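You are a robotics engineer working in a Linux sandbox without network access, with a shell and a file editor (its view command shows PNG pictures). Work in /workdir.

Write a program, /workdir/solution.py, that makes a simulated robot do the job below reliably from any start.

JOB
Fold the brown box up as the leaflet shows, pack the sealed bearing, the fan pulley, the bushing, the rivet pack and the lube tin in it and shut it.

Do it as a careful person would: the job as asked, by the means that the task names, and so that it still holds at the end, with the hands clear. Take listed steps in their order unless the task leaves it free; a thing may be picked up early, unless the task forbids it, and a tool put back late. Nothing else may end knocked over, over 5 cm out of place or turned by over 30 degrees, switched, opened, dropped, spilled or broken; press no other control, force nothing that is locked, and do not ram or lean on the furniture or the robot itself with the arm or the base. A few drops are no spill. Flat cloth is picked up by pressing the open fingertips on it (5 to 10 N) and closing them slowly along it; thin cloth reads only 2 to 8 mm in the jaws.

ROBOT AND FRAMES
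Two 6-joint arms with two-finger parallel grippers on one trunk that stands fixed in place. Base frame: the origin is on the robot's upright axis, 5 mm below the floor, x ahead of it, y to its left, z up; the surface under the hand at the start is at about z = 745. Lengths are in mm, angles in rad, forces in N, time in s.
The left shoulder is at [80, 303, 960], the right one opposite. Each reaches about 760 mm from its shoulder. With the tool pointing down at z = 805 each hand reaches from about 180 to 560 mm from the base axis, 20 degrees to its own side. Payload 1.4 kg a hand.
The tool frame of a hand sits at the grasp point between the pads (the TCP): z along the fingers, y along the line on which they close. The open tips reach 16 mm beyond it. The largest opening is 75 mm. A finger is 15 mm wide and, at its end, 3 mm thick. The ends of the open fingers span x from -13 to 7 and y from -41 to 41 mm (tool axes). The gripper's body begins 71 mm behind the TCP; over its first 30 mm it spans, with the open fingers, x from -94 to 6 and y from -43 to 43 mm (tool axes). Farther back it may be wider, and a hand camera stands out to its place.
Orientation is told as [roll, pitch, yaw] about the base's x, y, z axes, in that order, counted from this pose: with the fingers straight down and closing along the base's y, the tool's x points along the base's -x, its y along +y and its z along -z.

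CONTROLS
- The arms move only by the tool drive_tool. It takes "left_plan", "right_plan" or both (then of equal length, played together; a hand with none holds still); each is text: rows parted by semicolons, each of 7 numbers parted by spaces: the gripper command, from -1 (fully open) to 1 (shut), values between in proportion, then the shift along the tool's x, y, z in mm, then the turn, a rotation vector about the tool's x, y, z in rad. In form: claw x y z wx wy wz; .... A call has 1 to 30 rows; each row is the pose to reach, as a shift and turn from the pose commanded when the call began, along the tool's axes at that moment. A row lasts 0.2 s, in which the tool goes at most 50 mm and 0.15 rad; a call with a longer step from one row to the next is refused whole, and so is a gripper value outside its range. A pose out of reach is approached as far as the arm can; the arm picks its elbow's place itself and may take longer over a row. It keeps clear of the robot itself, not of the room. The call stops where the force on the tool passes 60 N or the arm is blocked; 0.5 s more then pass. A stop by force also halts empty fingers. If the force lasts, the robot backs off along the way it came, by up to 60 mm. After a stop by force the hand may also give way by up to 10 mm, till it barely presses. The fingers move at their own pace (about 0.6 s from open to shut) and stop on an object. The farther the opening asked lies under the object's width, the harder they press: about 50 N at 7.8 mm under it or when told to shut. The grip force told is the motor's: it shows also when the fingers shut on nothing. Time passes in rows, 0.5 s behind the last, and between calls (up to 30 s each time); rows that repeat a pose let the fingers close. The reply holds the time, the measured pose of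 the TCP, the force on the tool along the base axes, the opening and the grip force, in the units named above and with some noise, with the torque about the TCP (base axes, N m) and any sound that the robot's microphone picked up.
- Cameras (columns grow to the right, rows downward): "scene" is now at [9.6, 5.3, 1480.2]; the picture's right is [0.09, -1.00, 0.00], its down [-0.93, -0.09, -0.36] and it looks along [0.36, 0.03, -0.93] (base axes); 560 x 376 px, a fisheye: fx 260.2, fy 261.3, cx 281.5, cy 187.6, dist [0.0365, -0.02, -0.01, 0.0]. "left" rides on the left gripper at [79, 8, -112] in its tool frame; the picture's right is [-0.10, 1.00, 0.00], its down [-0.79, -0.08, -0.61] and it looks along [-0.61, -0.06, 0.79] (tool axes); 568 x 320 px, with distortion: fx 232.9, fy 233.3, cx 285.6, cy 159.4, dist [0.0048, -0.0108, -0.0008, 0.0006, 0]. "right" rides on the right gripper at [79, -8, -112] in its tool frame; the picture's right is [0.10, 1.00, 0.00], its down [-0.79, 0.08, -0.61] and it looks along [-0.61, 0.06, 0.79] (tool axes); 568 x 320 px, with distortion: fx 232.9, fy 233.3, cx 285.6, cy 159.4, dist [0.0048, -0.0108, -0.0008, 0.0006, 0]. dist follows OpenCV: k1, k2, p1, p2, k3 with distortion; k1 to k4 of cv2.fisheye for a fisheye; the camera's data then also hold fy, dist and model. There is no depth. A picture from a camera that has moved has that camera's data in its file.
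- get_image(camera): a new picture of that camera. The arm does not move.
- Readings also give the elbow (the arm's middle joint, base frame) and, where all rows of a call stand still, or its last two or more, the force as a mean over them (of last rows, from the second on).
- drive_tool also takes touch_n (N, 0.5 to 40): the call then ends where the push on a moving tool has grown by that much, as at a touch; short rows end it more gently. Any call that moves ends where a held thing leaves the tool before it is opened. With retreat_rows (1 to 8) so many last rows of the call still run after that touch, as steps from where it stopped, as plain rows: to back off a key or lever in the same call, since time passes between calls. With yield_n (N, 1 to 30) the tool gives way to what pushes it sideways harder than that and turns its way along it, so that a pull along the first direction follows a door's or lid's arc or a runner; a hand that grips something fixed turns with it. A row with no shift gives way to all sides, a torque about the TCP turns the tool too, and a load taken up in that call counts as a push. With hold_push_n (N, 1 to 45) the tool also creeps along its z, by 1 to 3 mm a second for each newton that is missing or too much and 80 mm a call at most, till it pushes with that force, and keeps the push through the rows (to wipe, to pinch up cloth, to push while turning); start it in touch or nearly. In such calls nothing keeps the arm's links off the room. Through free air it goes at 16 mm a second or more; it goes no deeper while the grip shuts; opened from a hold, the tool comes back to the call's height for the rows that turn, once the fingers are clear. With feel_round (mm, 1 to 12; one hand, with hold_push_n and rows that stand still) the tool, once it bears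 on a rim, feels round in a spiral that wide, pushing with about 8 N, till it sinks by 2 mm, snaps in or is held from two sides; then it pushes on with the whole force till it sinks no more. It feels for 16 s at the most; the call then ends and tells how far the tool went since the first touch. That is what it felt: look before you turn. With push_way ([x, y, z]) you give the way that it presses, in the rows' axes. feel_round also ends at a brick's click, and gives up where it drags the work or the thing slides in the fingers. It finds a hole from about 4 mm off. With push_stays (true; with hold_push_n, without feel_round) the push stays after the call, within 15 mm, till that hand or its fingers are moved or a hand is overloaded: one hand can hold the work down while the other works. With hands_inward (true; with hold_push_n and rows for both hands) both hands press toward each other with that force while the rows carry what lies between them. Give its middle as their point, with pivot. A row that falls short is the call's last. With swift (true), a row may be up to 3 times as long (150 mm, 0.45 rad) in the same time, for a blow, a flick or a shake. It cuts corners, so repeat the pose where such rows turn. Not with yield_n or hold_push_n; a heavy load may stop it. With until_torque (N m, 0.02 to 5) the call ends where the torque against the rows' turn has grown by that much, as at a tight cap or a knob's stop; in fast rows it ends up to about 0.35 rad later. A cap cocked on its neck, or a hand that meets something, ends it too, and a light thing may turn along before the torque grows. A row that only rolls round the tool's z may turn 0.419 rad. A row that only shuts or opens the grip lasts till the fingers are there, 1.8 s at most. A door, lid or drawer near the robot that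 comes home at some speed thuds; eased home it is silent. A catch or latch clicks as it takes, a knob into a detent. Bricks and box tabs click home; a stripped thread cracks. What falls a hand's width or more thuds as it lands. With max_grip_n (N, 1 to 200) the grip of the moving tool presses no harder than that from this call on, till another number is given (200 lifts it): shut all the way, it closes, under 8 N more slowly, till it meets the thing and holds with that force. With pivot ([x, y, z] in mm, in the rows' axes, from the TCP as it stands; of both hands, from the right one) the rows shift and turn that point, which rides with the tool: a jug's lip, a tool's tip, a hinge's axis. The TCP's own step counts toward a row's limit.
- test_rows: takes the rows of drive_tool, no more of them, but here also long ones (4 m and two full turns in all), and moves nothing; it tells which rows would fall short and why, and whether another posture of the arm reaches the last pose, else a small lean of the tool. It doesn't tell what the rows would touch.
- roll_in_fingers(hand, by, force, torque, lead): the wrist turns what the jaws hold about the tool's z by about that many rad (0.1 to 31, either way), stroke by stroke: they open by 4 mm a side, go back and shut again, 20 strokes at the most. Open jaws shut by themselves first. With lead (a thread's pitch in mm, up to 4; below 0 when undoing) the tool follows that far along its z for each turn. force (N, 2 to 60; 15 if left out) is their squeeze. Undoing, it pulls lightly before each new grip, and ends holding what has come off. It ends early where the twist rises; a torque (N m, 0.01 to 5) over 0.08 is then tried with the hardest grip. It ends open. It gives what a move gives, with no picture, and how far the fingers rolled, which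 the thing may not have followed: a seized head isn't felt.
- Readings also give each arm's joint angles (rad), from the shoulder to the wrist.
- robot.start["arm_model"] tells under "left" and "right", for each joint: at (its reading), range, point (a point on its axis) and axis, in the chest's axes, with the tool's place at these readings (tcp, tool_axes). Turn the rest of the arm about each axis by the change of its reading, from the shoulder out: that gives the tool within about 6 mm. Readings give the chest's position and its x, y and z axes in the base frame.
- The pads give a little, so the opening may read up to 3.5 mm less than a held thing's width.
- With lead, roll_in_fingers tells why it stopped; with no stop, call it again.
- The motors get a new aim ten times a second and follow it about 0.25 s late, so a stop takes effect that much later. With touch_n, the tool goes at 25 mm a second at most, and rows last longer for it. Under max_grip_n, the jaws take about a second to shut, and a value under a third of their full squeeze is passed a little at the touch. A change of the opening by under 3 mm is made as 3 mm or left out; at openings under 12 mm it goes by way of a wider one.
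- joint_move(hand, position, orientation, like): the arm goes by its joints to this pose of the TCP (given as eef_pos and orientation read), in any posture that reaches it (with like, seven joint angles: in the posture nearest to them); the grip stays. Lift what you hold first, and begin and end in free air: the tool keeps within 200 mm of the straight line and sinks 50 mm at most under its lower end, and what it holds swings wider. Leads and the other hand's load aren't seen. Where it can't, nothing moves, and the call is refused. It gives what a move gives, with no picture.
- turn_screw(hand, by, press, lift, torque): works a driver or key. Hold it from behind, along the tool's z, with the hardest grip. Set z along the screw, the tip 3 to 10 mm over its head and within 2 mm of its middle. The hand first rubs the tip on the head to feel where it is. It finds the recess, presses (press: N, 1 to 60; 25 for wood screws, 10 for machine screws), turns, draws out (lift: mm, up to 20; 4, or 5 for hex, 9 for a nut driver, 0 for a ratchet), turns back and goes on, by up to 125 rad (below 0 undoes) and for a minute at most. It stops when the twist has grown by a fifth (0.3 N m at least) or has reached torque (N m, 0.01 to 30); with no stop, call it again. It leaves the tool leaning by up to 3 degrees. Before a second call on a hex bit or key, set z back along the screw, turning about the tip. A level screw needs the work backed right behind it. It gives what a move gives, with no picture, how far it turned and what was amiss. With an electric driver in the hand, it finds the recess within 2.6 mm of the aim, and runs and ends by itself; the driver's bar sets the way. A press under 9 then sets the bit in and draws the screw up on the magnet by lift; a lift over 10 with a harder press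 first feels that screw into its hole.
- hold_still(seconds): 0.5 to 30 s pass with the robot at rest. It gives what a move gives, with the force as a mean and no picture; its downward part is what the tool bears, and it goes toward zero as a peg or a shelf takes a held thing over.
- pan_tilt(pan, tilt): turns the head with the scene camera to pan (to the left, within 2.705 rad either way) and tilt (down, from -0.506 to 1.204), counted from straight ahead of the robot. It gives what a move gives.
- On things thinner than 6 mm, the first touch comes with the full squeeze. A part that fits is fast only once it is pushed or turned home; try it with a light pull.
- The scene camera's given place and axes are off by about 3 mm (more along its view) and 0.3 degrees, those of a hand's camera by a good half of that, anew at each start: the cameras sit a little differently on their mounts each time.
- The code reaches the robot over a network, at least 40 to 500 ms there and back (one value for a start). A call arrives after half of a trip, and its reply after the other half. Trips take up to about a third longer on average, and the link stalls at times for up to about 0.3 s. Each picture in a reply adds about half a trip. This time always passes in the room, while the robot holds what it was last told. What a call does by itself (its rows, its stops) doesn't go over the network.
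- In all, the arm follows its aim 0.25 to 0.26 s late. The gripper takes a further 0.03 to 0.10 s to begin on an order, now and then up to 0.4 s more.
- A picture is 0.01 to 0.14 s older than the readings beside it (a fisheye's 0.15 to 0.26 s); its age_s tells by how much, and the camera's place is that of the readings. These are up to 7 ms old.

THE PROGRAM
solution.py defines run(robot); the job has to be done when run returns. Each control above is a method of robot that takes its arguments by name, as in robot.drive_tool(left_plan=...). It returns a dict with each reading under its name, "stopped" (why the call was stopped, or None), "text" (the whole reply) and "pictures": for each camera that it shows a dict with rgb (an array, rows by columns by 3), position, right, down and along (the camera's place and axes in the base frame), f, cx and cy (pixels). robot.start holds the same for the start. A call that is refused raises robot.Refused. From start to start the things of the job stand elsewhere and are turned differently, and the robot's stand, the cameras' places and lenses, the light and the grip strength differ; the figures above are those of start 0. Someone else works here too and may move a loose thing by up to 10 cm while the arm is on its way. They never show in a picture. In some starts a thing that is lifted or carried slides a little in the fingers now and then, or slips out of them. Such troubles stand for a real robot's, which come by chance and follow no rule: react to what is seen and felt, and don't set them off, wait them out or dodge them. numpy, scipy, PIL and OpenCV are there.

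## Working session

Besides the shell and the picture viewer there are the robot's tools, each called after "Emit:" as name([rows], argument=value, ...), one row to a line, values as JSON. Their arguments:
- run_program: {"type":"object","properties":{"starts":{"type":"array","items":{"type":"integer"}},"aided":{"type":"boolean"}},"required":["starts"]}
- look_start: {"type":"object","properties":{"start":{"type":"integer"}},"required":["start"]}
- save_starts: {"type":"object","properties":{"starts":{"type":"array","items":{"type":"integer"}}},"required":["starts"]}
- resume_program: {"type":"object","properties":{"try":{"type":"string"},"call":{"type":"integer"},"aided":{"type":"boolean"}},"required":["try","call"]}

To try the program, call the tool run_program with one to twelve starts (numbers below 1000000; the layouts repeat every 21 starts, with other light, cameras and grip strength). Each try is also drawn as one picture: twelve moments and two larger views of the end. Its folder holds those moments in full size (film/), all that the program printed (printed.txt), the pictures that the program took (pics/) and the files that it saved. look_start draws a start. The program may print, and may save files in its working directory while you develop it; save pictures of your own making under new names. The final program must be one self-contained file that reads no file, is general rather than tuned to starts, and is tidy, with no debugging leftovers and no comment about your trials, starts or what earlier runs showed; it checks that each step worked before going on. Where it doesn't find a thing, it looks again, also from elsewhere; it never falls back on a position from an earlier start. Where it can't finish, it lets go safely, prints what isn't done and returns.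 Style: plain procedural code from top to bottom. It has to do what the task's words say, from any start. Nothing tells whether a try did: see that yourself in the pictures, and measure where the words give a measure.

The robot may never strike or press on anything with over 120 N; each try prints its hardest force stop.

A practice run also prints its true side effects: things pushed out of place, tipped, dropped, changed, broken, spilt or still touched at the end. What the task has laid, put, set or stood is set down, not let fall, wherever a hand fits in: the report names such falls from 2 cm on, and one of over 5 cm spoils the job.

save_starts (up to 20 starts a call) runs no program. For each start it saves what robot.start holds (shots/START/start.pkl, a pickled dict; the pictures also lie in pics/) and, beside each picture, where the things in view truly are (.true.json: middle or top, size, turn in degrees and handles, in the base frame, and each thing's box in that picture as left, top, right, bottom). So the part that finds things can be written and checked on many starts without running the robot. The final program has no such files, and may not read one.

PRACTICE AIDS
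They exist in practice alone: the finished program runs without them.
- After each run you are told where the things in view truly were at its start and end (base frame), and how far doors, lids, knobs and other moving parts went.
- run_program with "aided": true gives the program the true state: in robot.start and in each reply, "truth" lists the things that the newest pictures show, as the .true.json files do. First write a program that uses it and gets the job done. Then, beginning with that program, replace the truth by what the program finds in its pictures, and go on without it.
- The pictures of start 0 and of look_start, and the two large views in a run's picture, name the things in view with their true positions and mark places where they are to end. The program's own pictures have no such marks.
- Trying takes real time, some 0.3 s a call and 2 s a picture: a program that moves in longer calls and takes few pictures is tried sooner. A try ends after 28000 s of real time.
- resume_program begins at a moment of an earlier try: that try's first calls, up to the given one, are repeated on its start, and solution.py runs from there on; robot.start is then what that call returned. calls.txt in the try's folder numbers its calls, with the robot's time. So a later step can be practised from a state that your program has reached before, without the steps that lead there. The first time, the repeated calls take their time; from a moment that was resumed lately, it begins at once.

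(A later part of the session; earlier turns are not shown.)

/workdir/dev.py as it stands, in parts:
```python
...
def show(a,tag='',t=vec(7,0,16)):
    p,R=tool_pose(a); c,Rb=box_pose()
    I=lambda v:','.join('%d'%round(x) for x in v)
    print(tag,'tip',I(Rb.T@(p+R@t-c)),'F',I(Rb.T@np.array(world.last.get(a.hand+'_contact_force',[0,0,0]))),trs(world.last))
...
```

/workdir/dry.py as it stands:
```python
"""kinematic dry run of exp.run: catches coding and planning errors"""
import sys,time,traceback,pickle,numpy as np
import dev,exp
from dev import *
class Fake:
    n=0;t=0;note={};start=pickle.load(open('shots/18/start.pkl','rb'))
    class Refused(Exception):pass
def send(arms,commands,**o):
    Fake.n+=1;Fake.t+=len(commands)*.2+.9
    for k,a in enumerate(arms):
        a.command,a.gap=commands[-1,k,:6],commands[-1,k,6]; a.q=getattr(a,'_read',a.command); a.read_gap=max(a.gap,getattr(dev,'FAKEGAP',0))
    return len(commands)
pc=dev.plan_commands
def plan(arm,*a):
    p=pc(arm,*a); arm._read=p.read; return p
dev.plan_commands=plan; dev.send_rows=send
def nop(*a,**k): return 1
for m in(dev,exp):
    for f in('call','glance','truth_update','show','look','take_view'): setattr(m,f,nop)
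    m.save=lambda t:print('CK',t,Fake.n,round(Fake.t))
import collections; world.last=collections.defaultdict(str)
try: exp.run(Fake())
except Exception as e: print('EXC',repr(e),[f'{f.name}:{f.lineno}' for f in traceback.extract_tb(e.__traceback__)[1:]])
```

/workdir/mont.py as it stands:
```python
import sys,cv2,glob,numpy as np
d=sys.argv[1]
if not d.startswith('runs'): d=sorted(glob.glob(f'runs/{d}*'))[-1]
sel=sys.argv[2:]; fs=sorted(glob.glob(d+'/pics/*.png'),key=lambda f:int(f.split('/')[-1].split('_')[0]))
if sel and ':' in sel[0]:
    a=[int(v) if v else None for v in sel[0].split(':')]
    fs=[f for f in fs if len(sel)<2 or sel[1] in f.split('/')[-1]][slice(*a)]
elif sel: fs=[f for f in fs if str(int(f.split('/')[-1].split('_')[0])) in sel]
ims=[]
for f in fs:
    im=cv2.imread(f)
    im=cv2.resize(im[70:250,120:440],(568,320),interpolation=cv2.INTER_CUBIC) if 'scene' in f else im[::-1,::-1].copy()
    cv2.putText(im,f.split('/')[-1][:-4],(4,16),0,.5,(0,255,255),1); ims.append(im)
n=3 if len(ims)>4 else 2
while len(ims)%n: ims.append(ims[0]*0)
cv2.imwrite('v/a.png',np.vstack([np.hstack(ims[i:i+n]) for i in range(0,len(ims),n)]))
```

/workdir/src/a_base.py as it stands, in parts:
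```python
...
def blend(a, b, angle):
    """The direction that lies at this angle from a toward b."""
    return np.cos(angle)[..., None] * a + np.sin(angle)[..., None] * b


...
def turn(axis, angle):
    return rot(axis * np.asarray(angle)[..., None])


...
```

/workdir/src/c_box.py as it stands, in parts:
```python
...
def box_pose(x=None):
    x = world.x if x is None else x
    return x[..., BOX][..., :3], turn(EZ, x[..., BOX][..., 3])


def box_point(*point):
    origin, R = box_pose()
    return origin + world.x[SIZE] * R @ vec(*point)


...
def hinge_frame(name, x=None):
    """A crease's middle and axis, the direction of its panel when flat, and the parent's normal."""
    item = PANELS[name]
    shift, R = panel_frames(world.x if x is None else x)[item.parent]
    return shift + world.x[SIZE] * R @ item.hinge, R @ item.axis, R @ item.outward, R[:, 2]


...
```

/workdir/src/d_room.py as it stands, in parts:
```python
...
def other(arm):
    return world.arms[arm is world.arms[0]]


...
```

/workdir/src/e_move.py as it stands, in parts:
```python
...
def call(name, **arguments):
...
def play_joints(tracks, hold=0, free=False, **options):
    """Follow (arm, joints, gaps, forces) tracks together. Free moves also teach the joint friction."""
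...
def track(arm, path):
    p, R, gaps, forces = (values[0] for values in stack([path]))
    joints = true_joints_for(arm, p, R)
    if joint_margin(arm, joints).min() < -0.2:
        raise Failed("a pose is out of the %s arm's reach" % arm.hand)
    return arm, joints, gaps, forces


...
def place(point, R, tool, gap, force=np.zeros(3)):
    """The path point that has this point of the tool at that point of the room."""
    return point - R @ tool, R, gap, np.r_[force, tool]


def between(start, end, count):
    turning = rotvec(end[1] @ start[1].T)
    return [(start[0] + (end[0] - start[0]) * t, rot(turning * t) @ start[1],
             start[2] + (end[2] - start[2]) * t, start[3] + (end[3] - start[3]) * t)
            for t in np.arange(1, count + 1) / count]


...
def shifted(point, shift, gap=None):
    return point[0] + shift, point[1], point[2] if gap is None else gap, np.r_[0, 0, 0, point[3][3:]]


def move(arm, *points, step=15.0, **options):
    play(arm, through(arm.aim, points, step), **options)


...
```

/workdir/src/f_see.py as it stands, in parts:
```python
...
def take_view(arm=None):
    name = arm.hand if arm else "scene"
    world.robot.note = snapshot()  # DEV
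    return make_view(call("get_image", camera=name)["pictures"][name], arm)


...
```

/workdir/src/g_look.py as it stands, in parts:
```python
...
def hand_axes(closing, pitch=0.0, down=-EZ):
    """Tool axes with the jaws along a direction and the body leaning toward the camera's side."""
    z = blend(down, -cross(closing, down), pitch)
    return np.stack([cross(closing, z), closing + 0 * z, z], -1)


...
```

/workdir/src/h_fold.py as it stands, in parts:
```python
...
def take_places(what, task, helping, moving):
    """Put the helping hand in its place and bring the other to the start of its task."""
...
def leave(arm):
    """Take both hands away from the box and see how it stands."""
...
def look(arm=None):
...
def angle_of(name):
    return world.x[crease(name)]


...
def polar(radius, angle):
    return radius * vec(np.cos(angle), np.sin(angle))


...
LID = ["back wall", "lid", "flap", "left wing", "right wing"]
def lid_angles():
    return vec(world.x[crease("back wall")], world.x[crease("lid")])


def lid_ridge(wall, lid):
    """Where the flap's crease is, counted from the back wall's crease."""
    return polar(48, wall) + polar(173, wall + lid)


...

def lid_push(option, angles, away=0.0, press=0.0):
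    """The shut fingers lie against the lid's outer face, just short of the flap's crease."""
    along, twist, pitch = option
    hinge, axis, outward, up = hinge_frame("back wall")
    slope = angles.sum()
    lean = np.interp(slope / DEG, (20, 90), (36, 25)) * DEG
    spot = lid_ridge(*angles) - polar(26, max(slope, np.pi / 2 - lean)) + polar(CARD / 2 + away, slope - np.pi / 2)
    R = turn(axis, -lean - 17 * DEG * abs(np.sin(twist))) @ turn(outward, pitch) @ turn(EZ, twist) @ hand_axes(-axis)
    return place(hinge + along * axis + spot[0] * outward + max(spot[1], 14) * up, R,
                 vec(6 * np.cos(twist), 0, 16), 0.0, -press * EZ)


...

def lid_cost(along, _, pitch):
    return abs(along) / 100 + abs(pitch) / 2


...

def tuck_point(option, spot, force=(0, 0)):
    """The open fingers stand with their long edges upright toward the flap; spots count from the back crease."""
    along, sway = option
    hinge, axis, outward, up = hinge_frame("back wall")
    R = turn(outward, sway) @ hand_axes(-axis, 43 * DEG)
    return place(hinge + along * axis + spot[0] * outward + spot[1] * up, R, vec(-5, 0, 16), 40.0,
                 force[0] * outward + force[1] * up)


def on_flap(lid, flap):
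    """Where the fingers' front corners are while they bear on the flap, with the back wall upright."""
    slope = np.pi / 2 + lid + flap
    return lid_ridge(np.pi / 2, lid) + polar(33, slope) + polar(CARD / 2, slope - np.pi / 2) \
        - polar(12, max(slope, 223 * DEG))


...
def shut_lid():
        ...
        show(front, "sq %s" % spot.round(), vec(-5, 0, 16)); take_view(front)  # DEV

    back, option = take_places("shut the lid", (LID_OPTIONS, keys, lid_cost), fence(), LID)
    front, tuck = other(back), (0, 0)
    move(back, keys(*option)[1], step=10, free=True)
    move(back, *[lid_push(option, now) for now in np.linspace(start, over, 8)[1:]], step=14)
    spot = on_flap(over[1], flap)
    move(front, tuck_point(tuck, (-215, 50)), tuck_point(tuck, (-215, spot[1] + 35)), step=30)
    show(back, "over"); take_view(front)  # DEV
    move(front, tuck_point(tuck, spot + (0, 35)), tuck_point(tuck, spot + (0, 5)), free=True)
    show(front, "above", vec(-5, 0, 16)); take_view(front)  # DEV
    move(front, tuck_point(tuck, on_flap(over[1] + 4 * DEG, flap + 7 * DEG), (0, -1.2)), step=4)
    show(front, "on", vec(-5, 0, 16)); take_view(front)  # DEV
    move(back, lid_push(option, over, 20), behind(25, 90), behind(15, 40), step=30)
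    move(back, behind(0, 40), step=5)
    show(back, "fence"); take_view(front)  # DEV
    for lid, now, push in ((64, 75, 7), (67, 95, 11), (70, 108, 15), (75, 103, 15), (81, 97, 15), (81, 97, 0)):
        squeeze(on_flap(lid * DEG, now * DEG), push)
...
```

Emit:
resume_program(try="038_start18", call=542, aided=true)

```text
start 18: the program ran to its end; ended at 1130 s after 46 calls; force stops 0; side effects: none; picture: runs/039_start18/film.png
truly, at the start (base frame, mm): brown box middle [380.0, -100.0, 742.0], turned 5.0 degrees; sealed bearing middle [631.0, -260.0, 748.0], turned 115.0 degrees; brown box inside top [380.0, -98.0, 743.0], turned 5.0 degrees; fan pulley middle [410.0, -363.0, 751.0], turned 34.0 degrees; bushing middle [295.0, -346.0, 749.0], turned -121.0 degrees; rivet pack middle [462.0, 314.0, 750.0], turned -128.0 degrees; lube tin middle [443.0, 445.0, 750.0], turned -180.0 degrees; brown box wall top middle [393.0, -243.0, 742.0], turned to -0.0 degrees (shut 90.0, open 0.0); brown box inner wall middle [395.0, -270.0, 742.0], turned to 0.0 degrees (shut 90.0, open 0.0); brown box lid middle [361.0, 125.0, 742.0], turned to 0.0 degrees (shut 90.0, open 0.0); brown box front wall middle [390.0, -216.0, 742.0], turned to -0.0 degrees (shut 90.0, open 0.0); brown box back wall middle [371.0, 15.0, 742.0], turned to -0.0 degrees (shut 90.0, open 0.0); brown box left lid wing middle [246.0, 119.0, 742.0], turned to 0.0 degrees (shut 90.0, open 0.0); brown box left front ear middle [265.0, -228.0, 742.0], turned to -0.0 degrees (shut 90.0, open 0.0); brown box left back ear middle [246.0, 4.0, 742.0], turned to 0.0 degrees (shut 90.0, open 0.0); brown box lid flap middle [352.0, 231.0, 742.0], turned to 0.0 degrees (shut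 90.0, open 0.0)
truly, at the end (base frame, mm): brown box middle [467.0, -157.0, 742.0], turned 3.0 degrees; sealed bearing middle [631.0, -260.0, 748.0], turned 115.0 degrees; brown box inside top [467.0, -155.0, 743.0], turned 3.0 degrees; fan pulley middle [410.0, -363.0, 751.0], turned 34.0 degrees; bushing middle [295.0, -346.0, 749.0], turned -121.0 degrees; rivet pack middle [462.0, 314.0, 750.0], turned -128.0 degrees; lube tin middle [443.0, 445.0, 750.0], turned -180.0 degrees; brown box left side middle [365.0, -162.0, 766.0], turned to 88.8 degrees (shut 90.0, open 0.0); brown box left lid wing middle [367.0, -81.0, 863.0], turned to 92.0 degrees (shut 90.0, open 0.0); brown box wall top middle [471.0, -246.0, 791.0], turned to 78.0 degrees (shut 90.0, open 0.0); brown box inner wall middle [471.0, -242.0, 768.0], turned to 101.0 degrees (shut 90.0, open 0.0); brown box lid flap middle [464.0, -97.0, 953.0], turned to 60.9 degrees (shut 90.0, open 0.0); brown box left back ear middle [387.0, -72.0, 766.0], turned to 88.9 degrees (shut 90.0, open 0.0); brown box lid middle [462.0, -57.0, 864.0], turned to 51.4 degrees (shut 90.0, open 0.0); brown box back wall middle [462.0, -51.0, 761.0], turned to 52.5 degrees (shut 90.0, open 0.0); brown box right lid wing middle [559.0, -71.0, 863.0], turned to 92.9 degrees (shut 90.0, open 0.0)
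truly, parts that move: brown box wall top turns from 90 (shut) to 0 (open) degrees: -0 at the start, -0 to 78.1 on the way, 78 at the end; brown box inner wall turns from 90 (shut) to 0 (open) degrees: 0 at the start, 0 to 101 on the way, 101 at the end; brown box lid turns from 90 (shut) to 0 (open) degrees: 0 at the start, -0.5 to 86.6 on the way, 51.4 at the end; brown box front wall turns from 90 (shut) to 0 (open) degrees: -0 at the start, -0 to 89.6 on the way, 89.5 at the end; brown box back wall turns from 90 (shut) to 0 (open) degrees: -0 at the start, -0 to 90.5 on the way, 52.5 at the end; brown box left lid wing turns from 90 (shut) to 0 (open) degrees: 0 at the start, 0 to 92.4 on the way, 92 at the end; brown box left front ear turns from 90 (shut) to 0 (open) degrees: -0 at the start, -0 to -0 on the way, -0 at the end; brown box left back ear turns from 90 (shut) to 0 (open) degrees: 0 at the start, 0 to 92.1 on the way, 88.9 at the end
pair shut the lid left [0.0, -1.05, -0.21] [0, 0] -0.04
L548
over tip 5,-28,142 F -3,3,1 B=90 F=90 Fl=50 I=101 Lid=48 Ls=89 Lw=92 Rw=93 T=78 box=(463,-146,742,1,0)
above tip -2,-67,158 F -1,-1,2 Fl=57 Lid=51 box=(465,-141,742,1,0)
on tip -1,-73,133 F 0,0,3 Lid=60 Rs=89 box=(464,-133,742,2,0)
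fence tip -3,92,40 F -3,2,1 Lbe=92 Rbe=90
sq [-170.  109.] tip -1,-77,110 F -1,-6,5 Fl=81 Lid=66 box=(465,-136,742,2,0)
sq [-167.   96.] tip 0,-80,91 F -1,-12,4 Fl=89 Lid=73
sq [-165.   86.] tip -1,-80,84 F -1,-19,5 B=87 Fl=66 Lid=80
sq [-169.   72.] tip -1,-80,73 F -1,-15,4 Fl=63 Lid=85
sq [-173.   54.] tip -1,-86,62 F -2,-14,8 B=89 Fl=47 Lid=87
sq [-173.   54.] tip 0,-85,62 F 0,-2,6 
off tip 2,-68,108 F 3,-3,1 B=83 Fl=99 Lid=65
home tip 2,-73,53 F 0,-1,13 B=86 Fl=106 Lbe=89 Lid=77 box=(462,-133,742,1,0)
L584 Lbe=89 B=52 Lid=51 Fl=61
L588
B=52 Fl=61 I=101 Lbe=89 Lid=51 Ls=89 Lw=92 Rw=93 T=78 box=(467,-157,742,3,0)
```

```bash
cd /workdir && python mont.py 039 2:8 right
```

```text
(no output)
```

View /workdir/v/a.png

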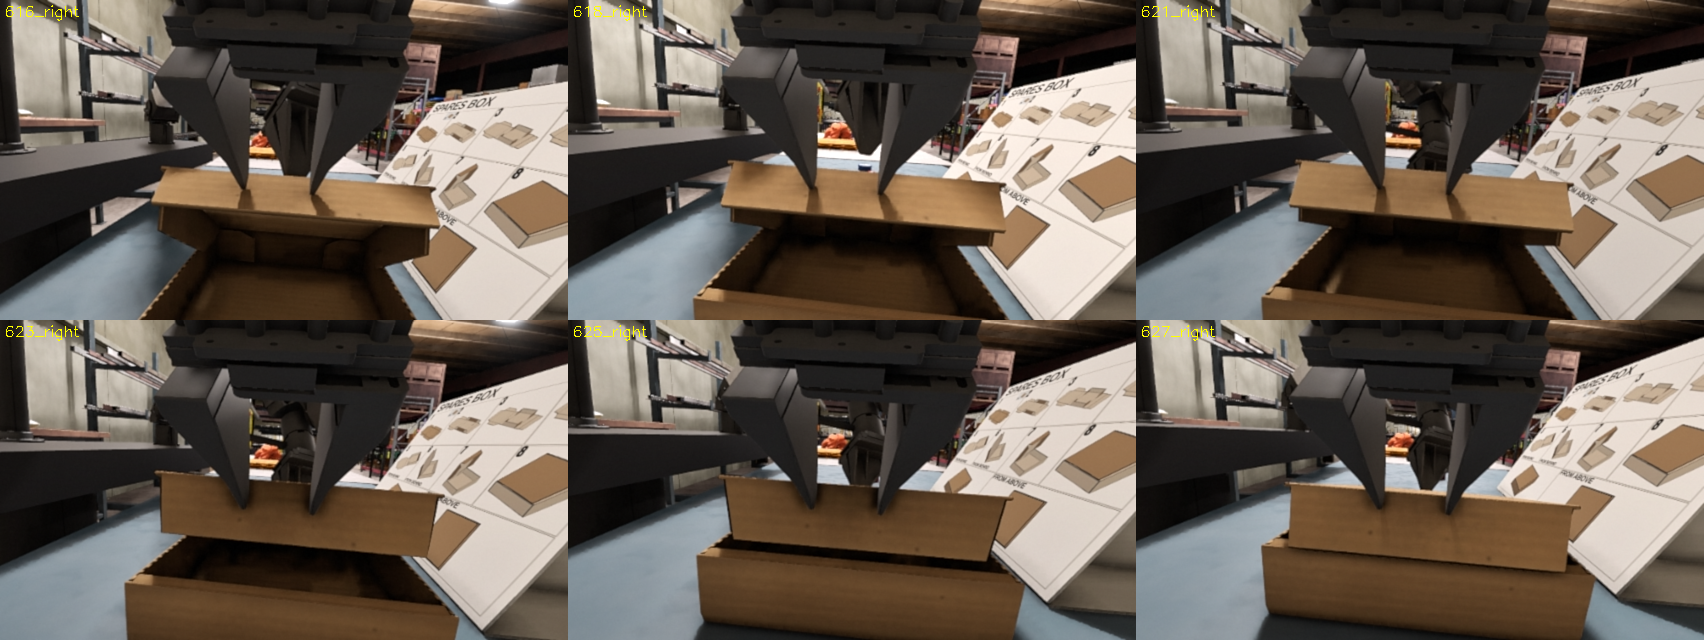

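```bash
cd /workdir
python - <<'E'
s=open('src/h_fold.py').read()
s=s.replace('''    show(back, "over"); take_view(front)  # DEV
''','''    look(front); over[1] = angle_of("lid"); spot = on_flap(over[1], flap)  # DEV
''').replace("polar(33, slope)","polar(37, slope)")
open('src/h_fold.py','w').write(s)
E
```

```text
(no output)
```

Emit:
resume_program(try="038_start18", call=542, aided=true)

```text
start 18: the program ran to its end; ended at 1131 s after 48 calls; force stops 0; side effects: none; picture: runs/040_start18/film.png
truly, at the start (base frame, mm): brown box middle [380.0, -100.0, 742.0], turned 5.0 degrees; sealed bearing middle [631.0, -260.0, 748.0], turned 115.0 degrees; brown box inside top [380.0, -98.0, 743.0], turned 5.0 degrees; fan pulley middle [410.0, -363.0, 751.0], turned 34.0 degrees; bushing middle [295.0, -346.0, 749.0], turned -121.0 degrees; rivet pack middle [462.0, 314.0, 750.0], turned -128.0 degrees; lube tin middle [443.0, 445.0, 750.0], turned -180.0 degrees; brown box wall top middle [393.0, -243.0, 742.0], turned to -0.0 degrees (shut 90.0, open 0.0); brown box inner wall middle [395.0, -270.0, 742.0], turned to 0.0 degrees (shut 90.0, open 0.0); brown box lid middle [361.0, 125.0, 742.0], turned to 0.0 degrees (shut 90.0, open 0.0); brown box front wall middle [390.0, -216.0, 742.0], turned to -0.0 degrees (shut 90.0, open 0.0); brown box back wall middle [371.0, 15.0, 742.0], turned to -0.0 degrees (shut 90.0, open 0.0); brown box left lid wing middle [246.0, 119.0, 742.0], turned to 0.0 degrees (shut 90.0, open 0.0); brown box left front ear middle [265.0, -228.0, 742.0], turned to -0.0 degrees (shut 90.0, open 0.0); brown box left back ear middle [246.0, 4.0, 742.0], turned to 0.0 degrees (shut 90.0, open 0.0);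 brown box lid flap middle [352.0, 231.0, 742.0], turned to 0.0 degrees (shut 90.0, open 0.0)
truly, at the end (base frame, mm): brown box middle [459.0, -236.0, 742.0], turned 4.0 degrees; sealed bearing middle [631.0, -260.0, 748.0], turned 115.0 degrees; brown box inside top [458.0, -234.0, 743.0], turned 4.0 degrees; fan pulley middle [410.0, -363.0, 751.0], turned 34.0 degrees; bushing middle [295.0, -346.0, 749.0], turned -121.0 degrees; rivet pack middle [462.0, 314.0, 750.0], turned -128.0 degrees; lube tin middle [443.0, 445.0, 750.0], turned -180.0 degrees; brown box left side middle [357.0, -242.0, 766.0], turned to 88.8 degrees (shut 90.0, open 0.0); brown box left lid wing middle [354.0, -102.0, 866.0], turned to 92.3 degrees (shut 90.0, open 0.0); brown box left back ear middle [378.0, -153.0, 766.0], turned to 92.0 degrees (shut 90.0, open 0.0); brown box wall top middle [464.0, -324.0, 791.0], turned to 78.1 degrees (shut 90.0, open 0.0); brown box inner wall middle [464.0, -320.0, 768.0], turned to 100.9 degrees (shut 90.0, open 0.0); brown box front wall middle [464.0, -327.0, 766.0], turned to 89.5 degrees (shut 90.0, open 0.0); brown box lid flap middle [448.0, -62.0, 953.0], turned to 57.5 degrees (shut 90.0, open 0.0); brown box lid middle [449.0, -80.0, 856.0], turned to 26.1 degrees (shut 90.0, open 0.0); brown box back wall middle [452.0, -127.0, 758.0], turned to 43.6 degrees (shut 90.0, open 0.0)
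truly, parts that move: brown box wall top turns from 90 (shut) to 0 (open) degrees: -0 at the start, -0 to 78.1 on the way, 78.1 at the end; brown box inner wall turns from 90 (shut) to 0 (open) degrees: 0 at the start, 0 to 100.9 on the way, 100.9 at the end; brown box lid turns from 90 (shut) to 0 (open) degrees: 0 at the start, 0 to 52.3 on the way, 26.1 at the end; brown box front wall turns from 90 (shut) to 0 (open) degrees: -0 at the start, -0 to 89.6 on the way, 89.5 at the end; brown box back wall turns from 90 (shut) to 0 (open) degrees: -0 at the start, -0 to 90.5 on the way, 43.6 at the end; brown box left lid wing turns from 90 (shut) to 0 (open) degrees: 0 at the start, 0 to 92.3 on the way, 92.3 at the end; brown box left front ear turns from 90 (shut) to 0 (open) degrees: -0 at the start, -0 to -0 on the way, -0 at the end; brown box left back ear turns from 90 (shut) to 0 (open) degrees: 0 at the start, 0 to 92 on the way, 92 at the end
pair shut the lid left [0.0, -1.05, -0.21] [0, 0] -0.04
L548
L554 Rbe=90 B=90 Lid=48 Fl=49
above tip -4,-62,170 F 0,-1,2 B=90 F=90 Fl=49 I=101 Lbe=92 Lid=48 Ls=89 Lw=92 Rbe=90 Rs=89 Rw=93 T=78 box=(461,-149,742,0,0)
on tip -1,-68,148 F 0,1,2 Fl=62 Lid=52 box=(461,-146,742,1,0)
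fence tip -4,95,38 F -3,3,2 
sq [-173.  106.] tip -6,-70,102 F 1,-1,2 B=43 Fl=58 Lid=26 Rbe=88 box=(458,-229,742,3,0)
sq [-168.   92.] tip -13,-40,91 F 0,0,2 box=(459,-232,742,3,0)
sq [-165.   82.] tip -19,-20,86 F -1,1,2 box=(458,-235,742,4,0)
sq [-169.   68.] tip -15,-27,76 F 0,0,2 
sq [-173.   50.] tip -13,-29,63 F 1,1,1 
sq [-173.   50.] tip 0,-79,49 F 0,0,-1 
off tip -1,-59,105 F 4,-2,0 
home tip -18,-80,25 F 1,-1,2 
L586 Rbe=88 B=44 Lid=26 Fl=58
L590
B=44 F=90 Fl=58 I=101 Lbe=92 Lid=26 Ls=89 Lw=92 T=78 box=(459,-236,742,4,0)
```

```bash
cd /workdir && cp src/h_fold.py old/h_fold_S1.py && python - <<'E'
s=open('src/h_fold.py').read()
old=s[s.index("def lid_push("):s.index("def lid_cost(")]
new='''def lid_push(option, angles, away=0.0, force=(0, 0), gap=0.0):
    """A fingertip lies against the lid's outer face near the flap; the other one takes over as the lid sinks."""
    along, twist, pitch = option
    hinge, axis, outward, up = hinge_frame("back wall")
    slope = np.sum(angles)
    lean = np.interp(slope / DEG, (20, 90), (36, 25)) * DEG
    spot = lid_ridge(*angles) - polar(26, max(slope, np.pi / 2 - lean)) + polar(CARD / 2 + away, slope - np.pi / 2)
    R = turn(axis, -lean - 17 * DEG * abs(np.sin(twist))) @ turn(outward, pitch) @ turn(EZ, twist) @ hand_axes(-axis)
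    first, second = (vec(6 * np.cos(twist), side * np.sign(twist) * gap / 2, 16) for side in (1, -1))
    normal = blend(outward, up, slope - np.pi / 2)
    sunk = max(normal @ R @ (first - second), 0)
    tip = hinge + along * axis + spot[0] * outward + max(spot[1], 14) * up + sunk * normal
    return tip - R @ first, R, gap, np.r_[force[0] * outward + force[1] * up, second if sunk else first]


LID_OPTIONS = list(product((-20, 0, 20), vec(-90, -60, -30, 0, 30, 60, 90) * DEG, vec(-25, -12, 0, 12, 25) * DEG))


'''
s=s.replace(old,new)
old=s[s.index("def tuck_point("):]
new='''def tuck_point(along, spot, force=(0, 0), pitch=45 * DEG):
    """The fingers' long edges face the front wall; the spot is their lower end's y and z in the box frame."""
    R = box_pose()[1]
    return place(box_point(along, *spot), hand_axes(-R[:, 0], pitch), vec(-5, 0, 16), 40.0, R @ vec(0, *force))


def fence():
    """The task of standing the fingertips against the outside of the front wall."""
    def keys(along):
        return [tuck_point(along, (-130, 70)), tuck_point(along, (-95, 30), pitch=52 * DEG)]

    return [(-20,), (0,), (20,)], keys, lambda along: abs(along) / 100


def shut_lid():
    """Swing the lid over, bend its flap in behind the front wall and press it home."""
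    start, over = np.minimum(lid_angles(), vec(45, 8) * DEG), vec(90, 45) * DEG

    def at(option, lid, force=(0, 0)):
        return lid_push(option, vec(90, lid) * DEG, 0, force, 55)

    def keys(*option):
        first = lid_push(option, start, 20, gap=55)
        return [shifted(first, 45 * hinge_frame("back wall")[2]), first, at(option, 45), at(option, 90, (-10, -20))]

    def both(front_point, back_point, rows):
        paths = between(front.aim, front_point, rows), between(back.aim, back_point, rows)
        play_joints([track(front, paths[0]), track(back, paths[1])])
        front.aim, back.aim = front_point, back_point
        show(front, "f", vec(-5, 0, 16)); show(back, " b", back.aim[3][3:]); take_view(front)  # DEV

    options = [option for option in LID_OPTIONS if abs(option[1]) > 1]
    back, option = take_places("shut the lid", (options, keys, lid_cost), fence(), LID)
    front = other(back)
    move(back, keys(*option)[1], step=10, free=True)
    move(back, *[lid_push(option, now, gap=55) for now in np.linspace(start, over, 8)[1:]], step=14)
    both(tuck_point(0, (-105, 35), pitch=52 * DEG), at(option, 56, (0, -2)), 4)
    both(tuck_point(0, (-130, 72)), at(option, 72, (0, -2.5)), 6)
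    look(front)
    both(tuck_point(0, (-104, 72)), at(option, 72, (0, -2.5)), 4)
    both(tuck_point(0, (-90, 65), (5, 1.5)), at(option, 72, (-5, -5)), 4)
    both(tuck_point(0, (-75, 62), (10, 3)), at(option, 72, (-10, -8)), 4)
    both(tuck_point(0, (-78, 62), (10, 6)), at(option, 78, (-10, -14)), 4)
    both(tuck_point(0, (-80, 62), (10, 8)), at(option, 85, (-10, -20)), 4)
    both(tuck_point(0, (-105, 66)), at(option, 90, (0, -15)), 5)
    call("hold_still", seconds=8)
    move(back, shifted(back.aim, 0), shifted(back.aim, 80 * EZ), step=5)
    show(back, "off")  # DEV
    leave(back)
'''
s=s.replace(old,new)
open('src/h_fold.py','w').write(s)
E
timeout 200 python dry.py | tail -2
```

```text
pair shut the lid left [0.0, -1.05, 0.0] [0] -0.06
```

Emit:
resume_program(try="038_start18", call=542, aided=true)

```text
start 18: the program ran to its end; ended at 1117 s after 39 calls; force stops 0; side effects: none; picture: runs/041_start18/film.png
truly, at the start (base frame, mm): brown box middle [380.0, -100.0, 742.0], turned 5.0 degrees; sealed bearing middle [631.0, -260.0, 748.0], turned 115.0 degrees; brown box inside top [380.0, -98.0, 743.0], turned 5.0 degrees; fan pulley middle [410.0, -363.0, 751.0], turned 34.0 degrees; bushing middle [295.0, -346.0, 749.0], turned -121.0 degrees; rivet pack middle [462.0, 314.0, 750.0], turned -128.0 degrees; lube tin middle [443.0, 445.0, 750.0], turned -180.0 degrees; brown box wall top middle [393.0, -243.0, 742.0], turned to -0.0 degrees (shut 90.0, open 0.0); brown box inner wall middle [395.0, -270.0, 742.0], turned to 0.0 degrees (shut 90.0, open 0.0); brown box lid middle [361.0, 125.0, 742.0], turned to 0.0 degrees (shut 90.0, open 0.0); brown box front wall middle [390.0, -216.0, 742.0], turned to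 -0.0 degrees (shut 90.0, open 0.0); brown box back wall middle [371.0, 15.0, 742.0], turned to -0.0 degrees (shut 90.0, open 0.0); brown box left lid wing middle [246.0, 119.0, 742.0], turned to 0.0 degrees (shut 90.0, open 0.0); brown box left front ear middle [265.0, -228.0, 742.0], turned to -0.0 degrees (shut 90.0, open 0.0); brown box left back ear middle [246.0, 4.0, 742.0], turned to 0.0 degrees (shut 90.0, open 0.0); brown box lid flap middle [352.0, 231.0, 742.0], turned to 0.0 degrees (shut 90.0, open 0.0)
truly, at the end (base frame, mm): brown box middle [440.0, -179.0, 742.0], turned -1.0 degrees; sealed bearing middle [631.0, -260.0, 748.0], turned 115.0 degrees; brown box inside top [440.0, -178.0, 743.0], turned -1.0 degrees; fan pulley middle [410.0, -363.0, 751.0], turned 34.0 degrees; bushing middle [295.0, -346.0, 749.0], turned -121.0 degrees; rivet pack middle [462.0, 314.0, 750.0], turned -128.0 degrees; lube tin middle [443.0, 445.0, 750.0], turned -180.0 degrees; brown box left side middle [338.0, -177.0, 766.0], turned to 89.0 degrees (shut 90.0, open 0.0); brown box left lid wing middle [346.0, -91.0, 863.0], turned to 92.3 degrees (shut 90.0, open 0.0); brown box wall top middle [438.0, -268.0, 791.0], turned to 78.0 degrees (shut 90.0, open 0.0); brown box front wall middle [438.0, -271.0, 766.0], turned to 89.5 degrees (shut 90.0, open 0.0); brown box inner wall middle [438.0, -264.0, 768.0], turned to 100.9 degrees (shut 90.0, open 0.0); brown box lid flap middle [442.0, -105.0, 962.0], turned to 32.6 degrees (shut 90.0, open 0.0); brown box left back ear middle [368.0, -89.0, 766.0], turned to 88.9 degrees (shut 90.0, open 0.0); brown box lid middle [443.0, -74.0, 863.0], turned to 52.0 degrees (shut 90.0, open 0.0); brown box back wall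 middle [443.0, -72.0, 760.0], turned to 49.5 degrees (shut 90.0, open 0.0)
truly, parts that move: brown box wall top turns from 90 (shut) to 0 (open) degrees: -0 at the start, -0 to 78.1 on the way, 78 at the end; brown box inner wall turns from 90 (shut) to 0 (open) degrees: 0 at the start, 0 to 100.9 on the way, 100.9 at the end; brown box lid turns from 90 (shut) to 0 (open) degrees: 0 at the start, 0 to 87.9 on the way, 52 at the end; brown box front wall turns from 90 (shut) to 0 (open) degrees: -0 at the start, -0 to 90.5 on the way, 89.5 at the end; brown box back wall turns from 90 (shut) to 0 (open) degrees: -0 at the start, -0 to 90.6 on the way, 49.5 at the end; brown box left lid wing turns from 90 (shut) to 0 (open) degrees: 0 at the start, 0 to 92.3 on the way, 92.3 at the end; brown box left front ear turns from 90 (shut) to 0 (open) degrees: -0 at the start, -0 to -0 on the way, -0 at the end; brown box left back ear turns from 90 (shut) to 0 (open) degrees: 0 at the start, 0 to 92 on the way, 88.9 at the end
pair shut the lid left [0.0, -1.05, 0.0] [0] -0.06
L548
f tip -2,-104,34 F -4,2,2 B=90 F=90 Fl=57 I=101 Lid=53 Ls=89 Lw=92 Rw=93 T=78 box=(458,-141,742,2,0)
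 b tip -26,13,102 F -4,3,2 
f tip -3,-128,70 F -1,0,-2 Lid=74
 b tip -25,-2,75 F -3,3,2 
L557 Rbe=90 B=90 Lid=74
f tip 0,-105,72 F 3,-2,0 Lbe=92 Lid=78 Rbe=90 Rs=89 box=(456,-147,742,3,0)
 b tip -28,2,71 F -5,4,2 
f tip 0,-83,71 F 3,-6,0 Fl=79 box=(457,-141,742,2,0)
 b tip -26,-4,75 F 3,3,2 
f tip 6,-74,73 F 3,-15,0 box=(459,-134,742,4,0)
 b tip -24,-2,75 F 2,10,9 
f tip 6,-78,74 F -3,-7,0 box=(460,-137,742,4,0)
 b tip -23,-7,75 F -1,15,16 
f tip 0,-48,87 F -4,-3,1 Fl=13 Lid=88 box=(455,-169,742,2,0)
 b tip -31,-41,57 F -1,5,15 
f tip -1,-102,66 F -4,1,0 
 b tip -32,-41,57 F -4,1,16 
off tip -22,-38,146 F 0,0,-2 B=88 Fl=31 Lid=86 box=(453,-154,742,2,0)
L577 Lbe=89 B=50 Lid=52 Fl=33
L581
B=50 F=90 Fl=33 I=101 Lbe=89 Lid=52 Ls=89 Lw=92 T=78 box=(440,-179,742,-1,0)
```

```bash
cd /workdir && python - <<'E'
s=open('src/h_fold.py').read()
old=s[s.index("    both(tuck_point(0, (-130, 72))"):s.index("    both(tuck_point(0, (-105, 66))")]
new='''    both(tuck_point(0, (-130, 72)), at(option, 63, (0, -2)), 6)
    look(front)
    both(tuck_point(0, (-102, 95)), at(option, 63, (0, -2)), 4)
    both(tuck_point(0, (-85, 85), (5, 1)), at(option, 64, (-5, -4)), 4)
    both(tuck_point(0, (-70, 80), (9, 2)), at(option, 66, (-9, -6)), 4)
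    both(tuck_point(0, (-75, 62), (9, 2)), at(option, 74, (-9, -7)), 5)
    both(tuck_point(0, (-78, 58), (9, 2)), at(option, 82, (-9, -14)), 4)
    both(tuck_point(0, (-80, 58), (7, 2)), at(option, 87, (-7, -20)), 4)
'''
s=s.replace(old,new)
open('src/h_fold.py','w').write(s)
E
```

```text
(no output)
```

Emit:
resume_program(try="038_start18", call=542, aided=true)

```text
start 18: the program ran to its end; ended at 1118 s after 41 calls; force stops 0; side effects: none; picture: runs/042_start18/film.png
truly, at the start (base frame, mm): brown box middle [380.0, -100.0, 742.0], turned 5.0 degrees; sealed bearing middle [631.0, -260.0, 748.0], turned 115.0 degrees; brown box inside top [380.0, -98.0, 743.0], turned 5.0 degrees; fan pulley middle [410.0, -363.0, 751.0], turned 34.0 degrees; bushing middle [295.0, -346.0, 749.0], turned -121.0 degrees; rivet pack middle [462.0, 314.0, 750.0], turned -128.0 degrees; lube tin middle [443.0, 445.0, 750.0], turned -180.0 degrees; brown box wall top middle [393.0, -243.0, 742.0], turned to -0.0 degrees (shut 90.0, open 0.0); brown box inner wall middle [395.0, -270.0, 742.0], turned to 0.0 degrees (shut 90.0, open 0.0); brown box lid middle [361.0, 125.0, 742.0], turned to 0.0 degrees (shut 90.0, open 0.0); brown box front wall middle [390.0, -216.0, 742.0], turned to -0.0 degrees (shut 90.0, open 0.0); brown box back wall middle [371.0, 15.0, 742.0], turned to -0.0 degrees (shut 90.0, open 0.0); brown box left lid wing middle [246.0, 119.0, 742.0], turned to 0.0 degrees (shut 90.0, open 0.0); brown box left front ear middle [265.0, -228.0, 742.0], turned to -0.0 degrees (shut 90.0, open 0.0); brown box left back ear middle [246.0, 4.0, 742.0], turned to 0.0 degrees (shut 90.0, open 0.0); brown box lid flap middle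 [352.0, 231.0, 742.0], turned to 0.0 degrees (shut 90.0, open 0.0)
truly, at the end (base frame, mm): brown box middle [456.0, -174.0, 742.0], turned 2.0 degrees; sealed bearing middle [631.0, -260.0, 748.0], turned 115.0 degrees; brown box inside top [456.0, -172.0, 743.0], turned 2.0 degrees; fan pulley middle [410.0, -363.0, 751.0], turned 34.0 degrees; bushing middle [295.0, -346.0, 749.0], turned -121.0 degrees; rivet pack middle [462.0, 314.0, 750.0], turned -128.0 degrees; lube tin middle [443.0, 445.0, 750.0], turned -180.0 degrees; brown box left side middle [354.0, -178.0, 766.0], turned to 88.8 degrees (shut 90.0, open 0.0); brown box left lid wing middle [355.0, -70.0, 866.0], turned to 92.3 degrees (shut 90.0, open 0.0); brown box wall top middle [460.0, -263.0, 791.0], turned to 78.2 degrees (shut 90.0, open 0.0); brown box inner wall middle [460.0, -259.0, 768.0], turned to 100.8 degrees (shut 90.0, open 0.0); brown box left back ear middle [377.0, -89.0, 766.0], turned to 88.9 degrees (shut 90.0, open 0.0); brown box lid flap middle [452.0, -64.0, 957.0], turned to 67.5 degrees (shut 90.0, open 0.0); brown box lid middle [451.0, -48.0, 863.0], turned to 43.1 degrees (shut 90.0, open 0.0); brown box back wall middle [452.0, -66.0, 759.0], turned to 45.9 degrees (shut 90.0, open 0.0); brown box right side middle [558.0, -170.0, 766.0], turned to 88.8 degrees (shut 90.0, open 0.0)
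truly, parts that move: brown box wall top turns from 90 (shut) to 0 (open) degrees: -0 at the start, -0 to 78.2 on the way, 78.2 at the end; brown box inner wall turns from 90 (shut) to 0 (open) degrees: 0 at the start, 0 to 100.9 on the way, 100.8 at the end; brown box lid turns from 90 (shut) to 0 (open) degrees: 0 at the start, 0 to 77.9 on the way, 43.1 at the end; brown box front wall turns from 90 (shut) to 0 (open) degrees: -0 at the start, -0 to 89.5 on the way, 89.5 at the end; brown box back wall turns from 90 (shut) to 0 (open) degrees: -0 at the start, -0 to 90.6 on the way, 45.9 at the end; brown box left lid wing turns from 90 (shut) to 0 (open) degrees: 0 at the start, 0 to 92.3 on the way, 92.3 at the end; brown box left front ear turns from 90 (shut) to 0 (open) degrees: -0 at the start, -0 to -0 on the way, -0 at the end; brown box left back ear turns from 90 (shut) to 0 (open) degrees: 0 at the start, 0 to 92 on the way, 88.9 at the end
pair shut the lid left [0.0, -1.05, 0.0] [0] -0.06
L548
f tip -1,-103,34 F -3,2,1 B=90 F=90 Fl=57 I=101 Lid=53 Ls=89 Lw=92 Rw=93 T=78 box=(458,-139,742,2,0)
 b tip -25,12,103 F -4,3,2 
f tip -1,-127,71 F 0,0,-2 Lid=61
 b tip -25,5,93 F -2,3,2 
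L557 B=90 Lid=61
f tip -2,-102,95 F 3,-1,-1 Lbe=92 Lid=65 Rs=89 box=(455,-142,742,3,0)
 b tip -28,8,89 F -4,4,1 
f tip -2,-78,85 F 4,-6,-1 Fl=116 Lid=61 box=(456,-157,742,2,0)
 b tip -28,-3,93 F -5,6,3 
f tip -1,-71,84 F 3,-15,-3 Fl=122 box=(458,-154,742,1,0)
 b tip -25,-1,93 F -1,15,10 
f tip 3,-83,61 F 1,-11,-1 Fl=112 Lid=70 box=(461,-153,742,2,0)
 b tip -23,-6,82 F -4,14,9 
f tip 3,-86,55 F 0,-13,-2 Fl=110 Lid=72
 b tip -21,-11,79 F -3,17,19 
f tip 4,-88,56 F 0,-10,-6 box=(463,-158,742,1,0)
 b tip -20,-14,81 F -1,13,26 
f tip 1,-111,55 F -2,1,-3 B=86 Fl=107 Lbe=90 Lid=78 box=(462,-178,742,0,0)
 b tip -22,-31,79 F -3,4,19 
off tip -17,-37,142 F -1,0,-2 Fl=101 box=(456,-175,742,2,0)
L579 Lbe=89 B=46 Lid=43 Fl=68
L583
B=46 Fl=68 I=101 Lbe=89 Lid=43 Ls=89 Lw=92 Rs=89 T=78 box=(456,-174,742,2,0)
```

```bash
cd /workdir && python mont.py 042 6:12 right
```

```text
(no output)
```

View /workdir/v/a.png

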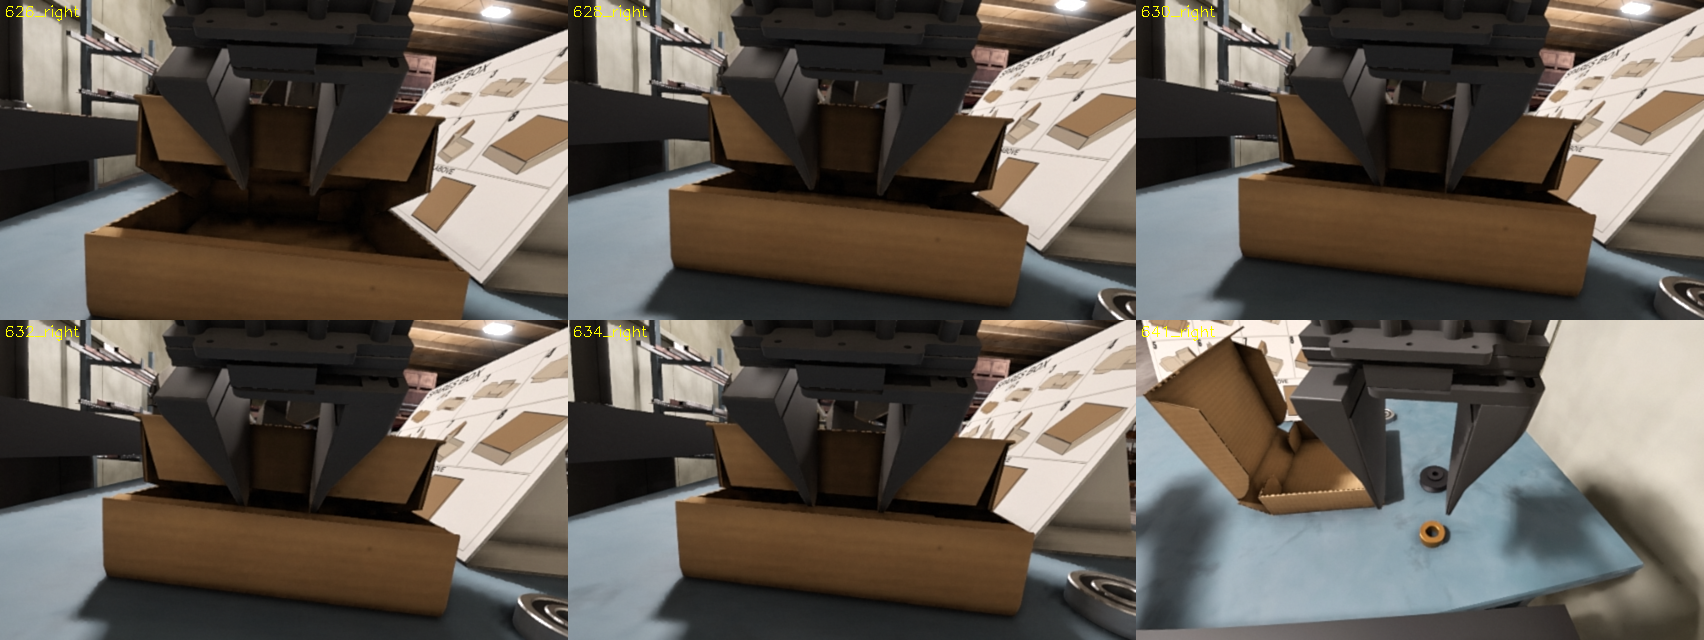

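```bash
cd /workdir && python - <<'E'
s=open('src/h_fold.py').read()
old=s[s.index("    both(tuck_point(0, (-102, 95))"):s.index('    call("hold_still", seconds=8)\n    move(back')]
new='''    both(tuck_point(0, (-102, 100)), at(option, 63, (0, -2)), 4)
    both(tuck_point(0, (-85, 90), (3, 1)), at(option, 64, (-2, -4)), 4)
    both(tuck_point(0, (-73, 84), (5, 1)), at(option, 67, (-3, -5)), 4)
    both(tuck_point(0, (-77, 59), (5, 0)), at(option, 76, (-3, -6)), 5)
    both(tuck_point(0, (-78, 58), (5, 0)), at(option, 84, (-3, -28)), 4)
    both(tuck_point(0, (-84, 58), (0, 0)), at(option, 88, (0, -28)), 4)
    both(tuck_point(0, (-115, 66)), at(option, 90, (0, -20)), 5)
'''
s=s.replace(old,new)
open('src/h_fold.py','w').write(s)
E
```

```text
(no output)
```

Emit:
resume_program(try="038_start18", call=542, aided=true)

```text
start 18: the program ran to its end; ended at 1119 s after 41 calls; force stops 0; side effects: none; picture: runs/043_start18/film.png
truly, at the start (base frame, mm): brown box middle [380.0, -100.0, 742.0], turned 5.0 degrees; sealed bearing middle [631.0, -260.0, 748.0], turned 115.0 degrees; brown box inside top [380.0, -98.0, 743.0], turned 5.0 degrees; fan pulley middle [410.0, -363.0, 751.0], turned 34.0 degrees; bushing middle [295.0, -346.0, 749.0], turned -121.0 degrees; rivet pack middle [462.0, 314.0, 750.0], turned -128.0 degrees; lube tin middle [443.0, 445.0, 750.0], turned -180.0 degrees; brown box wall top middle [393.0, -243.0, 742.0], turned to -0.0 degrees (shut 90.0, open 0.0); brown box inner wall middle [395.0, -270.0, 742.0], turned to 0.0 degrees (shut 90.0, open 0.0); brown box lid middle [361.0, 125.0, 742.0], turned to 0.0 degrees (shut 90.0, open 0.0); brown box front wall middle [390.0, -216.0, 742.0], turned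 to -0.0 degrees (shut 90.0, open 0.0); brown box back wall middle [371.0, 15.0, 742.0], turned to -0.0 degrees (shut 90.0, open 0.0); brown box left lid wing middle [246.0, 119.0, 742.0], turned to 0.0 degrees (shut 90.0, open 0.0); brown box left front ear middle [265.0, -228.0, 742.0], turned to -0.0 degrees (shut 90.0, open 0.0); brown box left back ear middle [246.0, 4.0, 742.0], turned to 0.0 degrees (shut 90.0, open 0.0); brown box lid flap middle [352.0, 231.0, 742.0], turned to 0.0 degrees (shut 90.0, open 0.0)
truly, at the end (base frame, mm): brown box middle [458.0, -165.0, 742.0], turned 3.0 degrees; sealed bearing middle [631.0, -260.0, 748.0], turned 115.0 degrees; brown box inside top [458.0, -163.0, 743.0], turned 3.0 degrees; fan pulley middle [410.0, -363.0, 751.0], turned 34.0 degrees; bushing middle [295.0, -346.0, 749.0], turned -121.0 degrees; rivet pack middle [462.0, 314.0, 750.0], turned -128.0 degrees; lube tin middle [443.0, 445.0, 750.0], turned -180.0 degrees; brown box left side middle [356.0, -171.0, 766.0], turned to 88.8 degrees (shut 90.0, open 0.0); brown box left lid wing middle [356.0, -72.0, 865.0], turned to 91.6 degrees (shut 90.0, open 0.0); brown box wall top middle [463.0, -253.0, 791.0], turned to 78.8 degrees (shut 90.0, open 0.0); brown box inner wall middle [463.0, -250.0, 768.0], turned to 100.2 degrees (shut 90.0, open 0.0); brown box lid flap middle [452.0, -72.0, 957.0], turned to 64.3 degrees (shut 90.0, open 0.0); brown box left back ear middle [378.0, -81.0, 766.0], turned to 88.9 degrees (shut 90.0, open 0.0); brown box lid middle [451.0, -48.0, 864.0], turned to 46.8 degrees (shut 90.0, open 0.0); brown box back wall middle [451.0, -57.0, 760.0], turned to 47.5 degrees (shut 90.0, open 0.0); brown box right side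 middle [560.0, -159.0, 766.0], turned to 88.8 degrees (shut 90.0, open 0.0)
truly, parts that move: brown box wall top turns from 90 (shut) to 0 (open) degrees: -0 at the start, -0 to 78.8 on the way, 78.8 at the end; brown box inner wall turns from 90 (shut) to 0 (open) degrees: 0 at the start, 0 to 100.9 on the way, 100.2 at the end; brown box lid turns from 90 (shut) to 0 (open) degrees: 0 at the start, 0 to 81.8 on the way, 46.8 at the end; brown box front wall turns from 90 (shut) to 0 (open) degrees: -0 at the start, -0 to 89.5 on the way, 89.5 at the end; brown box back wall turns from 90 (shut) to 0 (open) degrees: -0 at the start, -0 to 90.6 on the way, 47.5 at the end; brown box left lid wing turns from 90 (shut) to 0 (open) degrees: 0 at the start, 0 to 92.3 on the way, 91.6 at the end; brown box left front ear turns from 90 (shut) to 0 (open) degrees: -0 at the start, -0 to -0 on the way, -0 at the end; brown box left back ear turns from 90 (shut) to 0 (open) degrees: 0 at the start, 0 to 92 on the way, 88.9 at the end
pair shut the lid left [0.0, -1.05, 0.0] [0] -0.06
L548
f tip -1,-104,33 F -3,2,1 B=90 F=90 Fl=57 I=101 Lid=53 Ls=89 Lw=92 Rw=93 T=78 box=(457,-140,742,2,0)
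 b tip -25,12,103 F -5,3,3 
f tip -1,-128,71 F 0,0,-1 Lid=59 box=(458,-145,742,2,0)
 b tip -24,3,96 F -2,3,2 
L557 B=90 Lid=59
f tip -1,-102,100 F 0,0,-1 Lbe=92 Lid=64 Rs=89 box=(456,-149,742,3,0)
 b tip -28,8,90 F -3,4,2 
f tip 0,-86,88 F 3,-5,-2 Fl=91
 b tip -26,7,91 F -3,6,5 
f tip 1,-69,85 F 2,-9,-2 Fl=121 Lid=62 box=(458,-156,742,2,0)
 b tip -25,2,92 F -4,11,7 
f tip 2,-83,56 F 1,-7,2 Fl=109 Lid=72 Rbe=90
 b tip -24,-3,79 F -5,11,9 
f tip 2,-83,56 F 2,-6,0 
 b tip -26,-5,74 F -2,8,28 
f tip 3,-90,56 F -1,0,2 box=(463,-163,742,1,0)
 b tip -23,-12,73 F -3,6,27 
f tip -2,-115,57 F -1,1,-4 B=86 Lbe=89 Lid=82 box=(460,-185,742,1,0)
 b tip -26,-32,71 F -1,1,22 
off tip -18,-36,140 F -1,0,-2 Fl=73 Lid=79 box=(456,-166,742,3,0)
L579 Lbe=89 Rbe=90 B=48 Lid=47 Fl=64
L583
B=48 Fl=64 I=100 Lbe=89 Lid=47 Ls=89 Lw=92 Rs=89 T=79 box=(458,-165,742,3,0)
```

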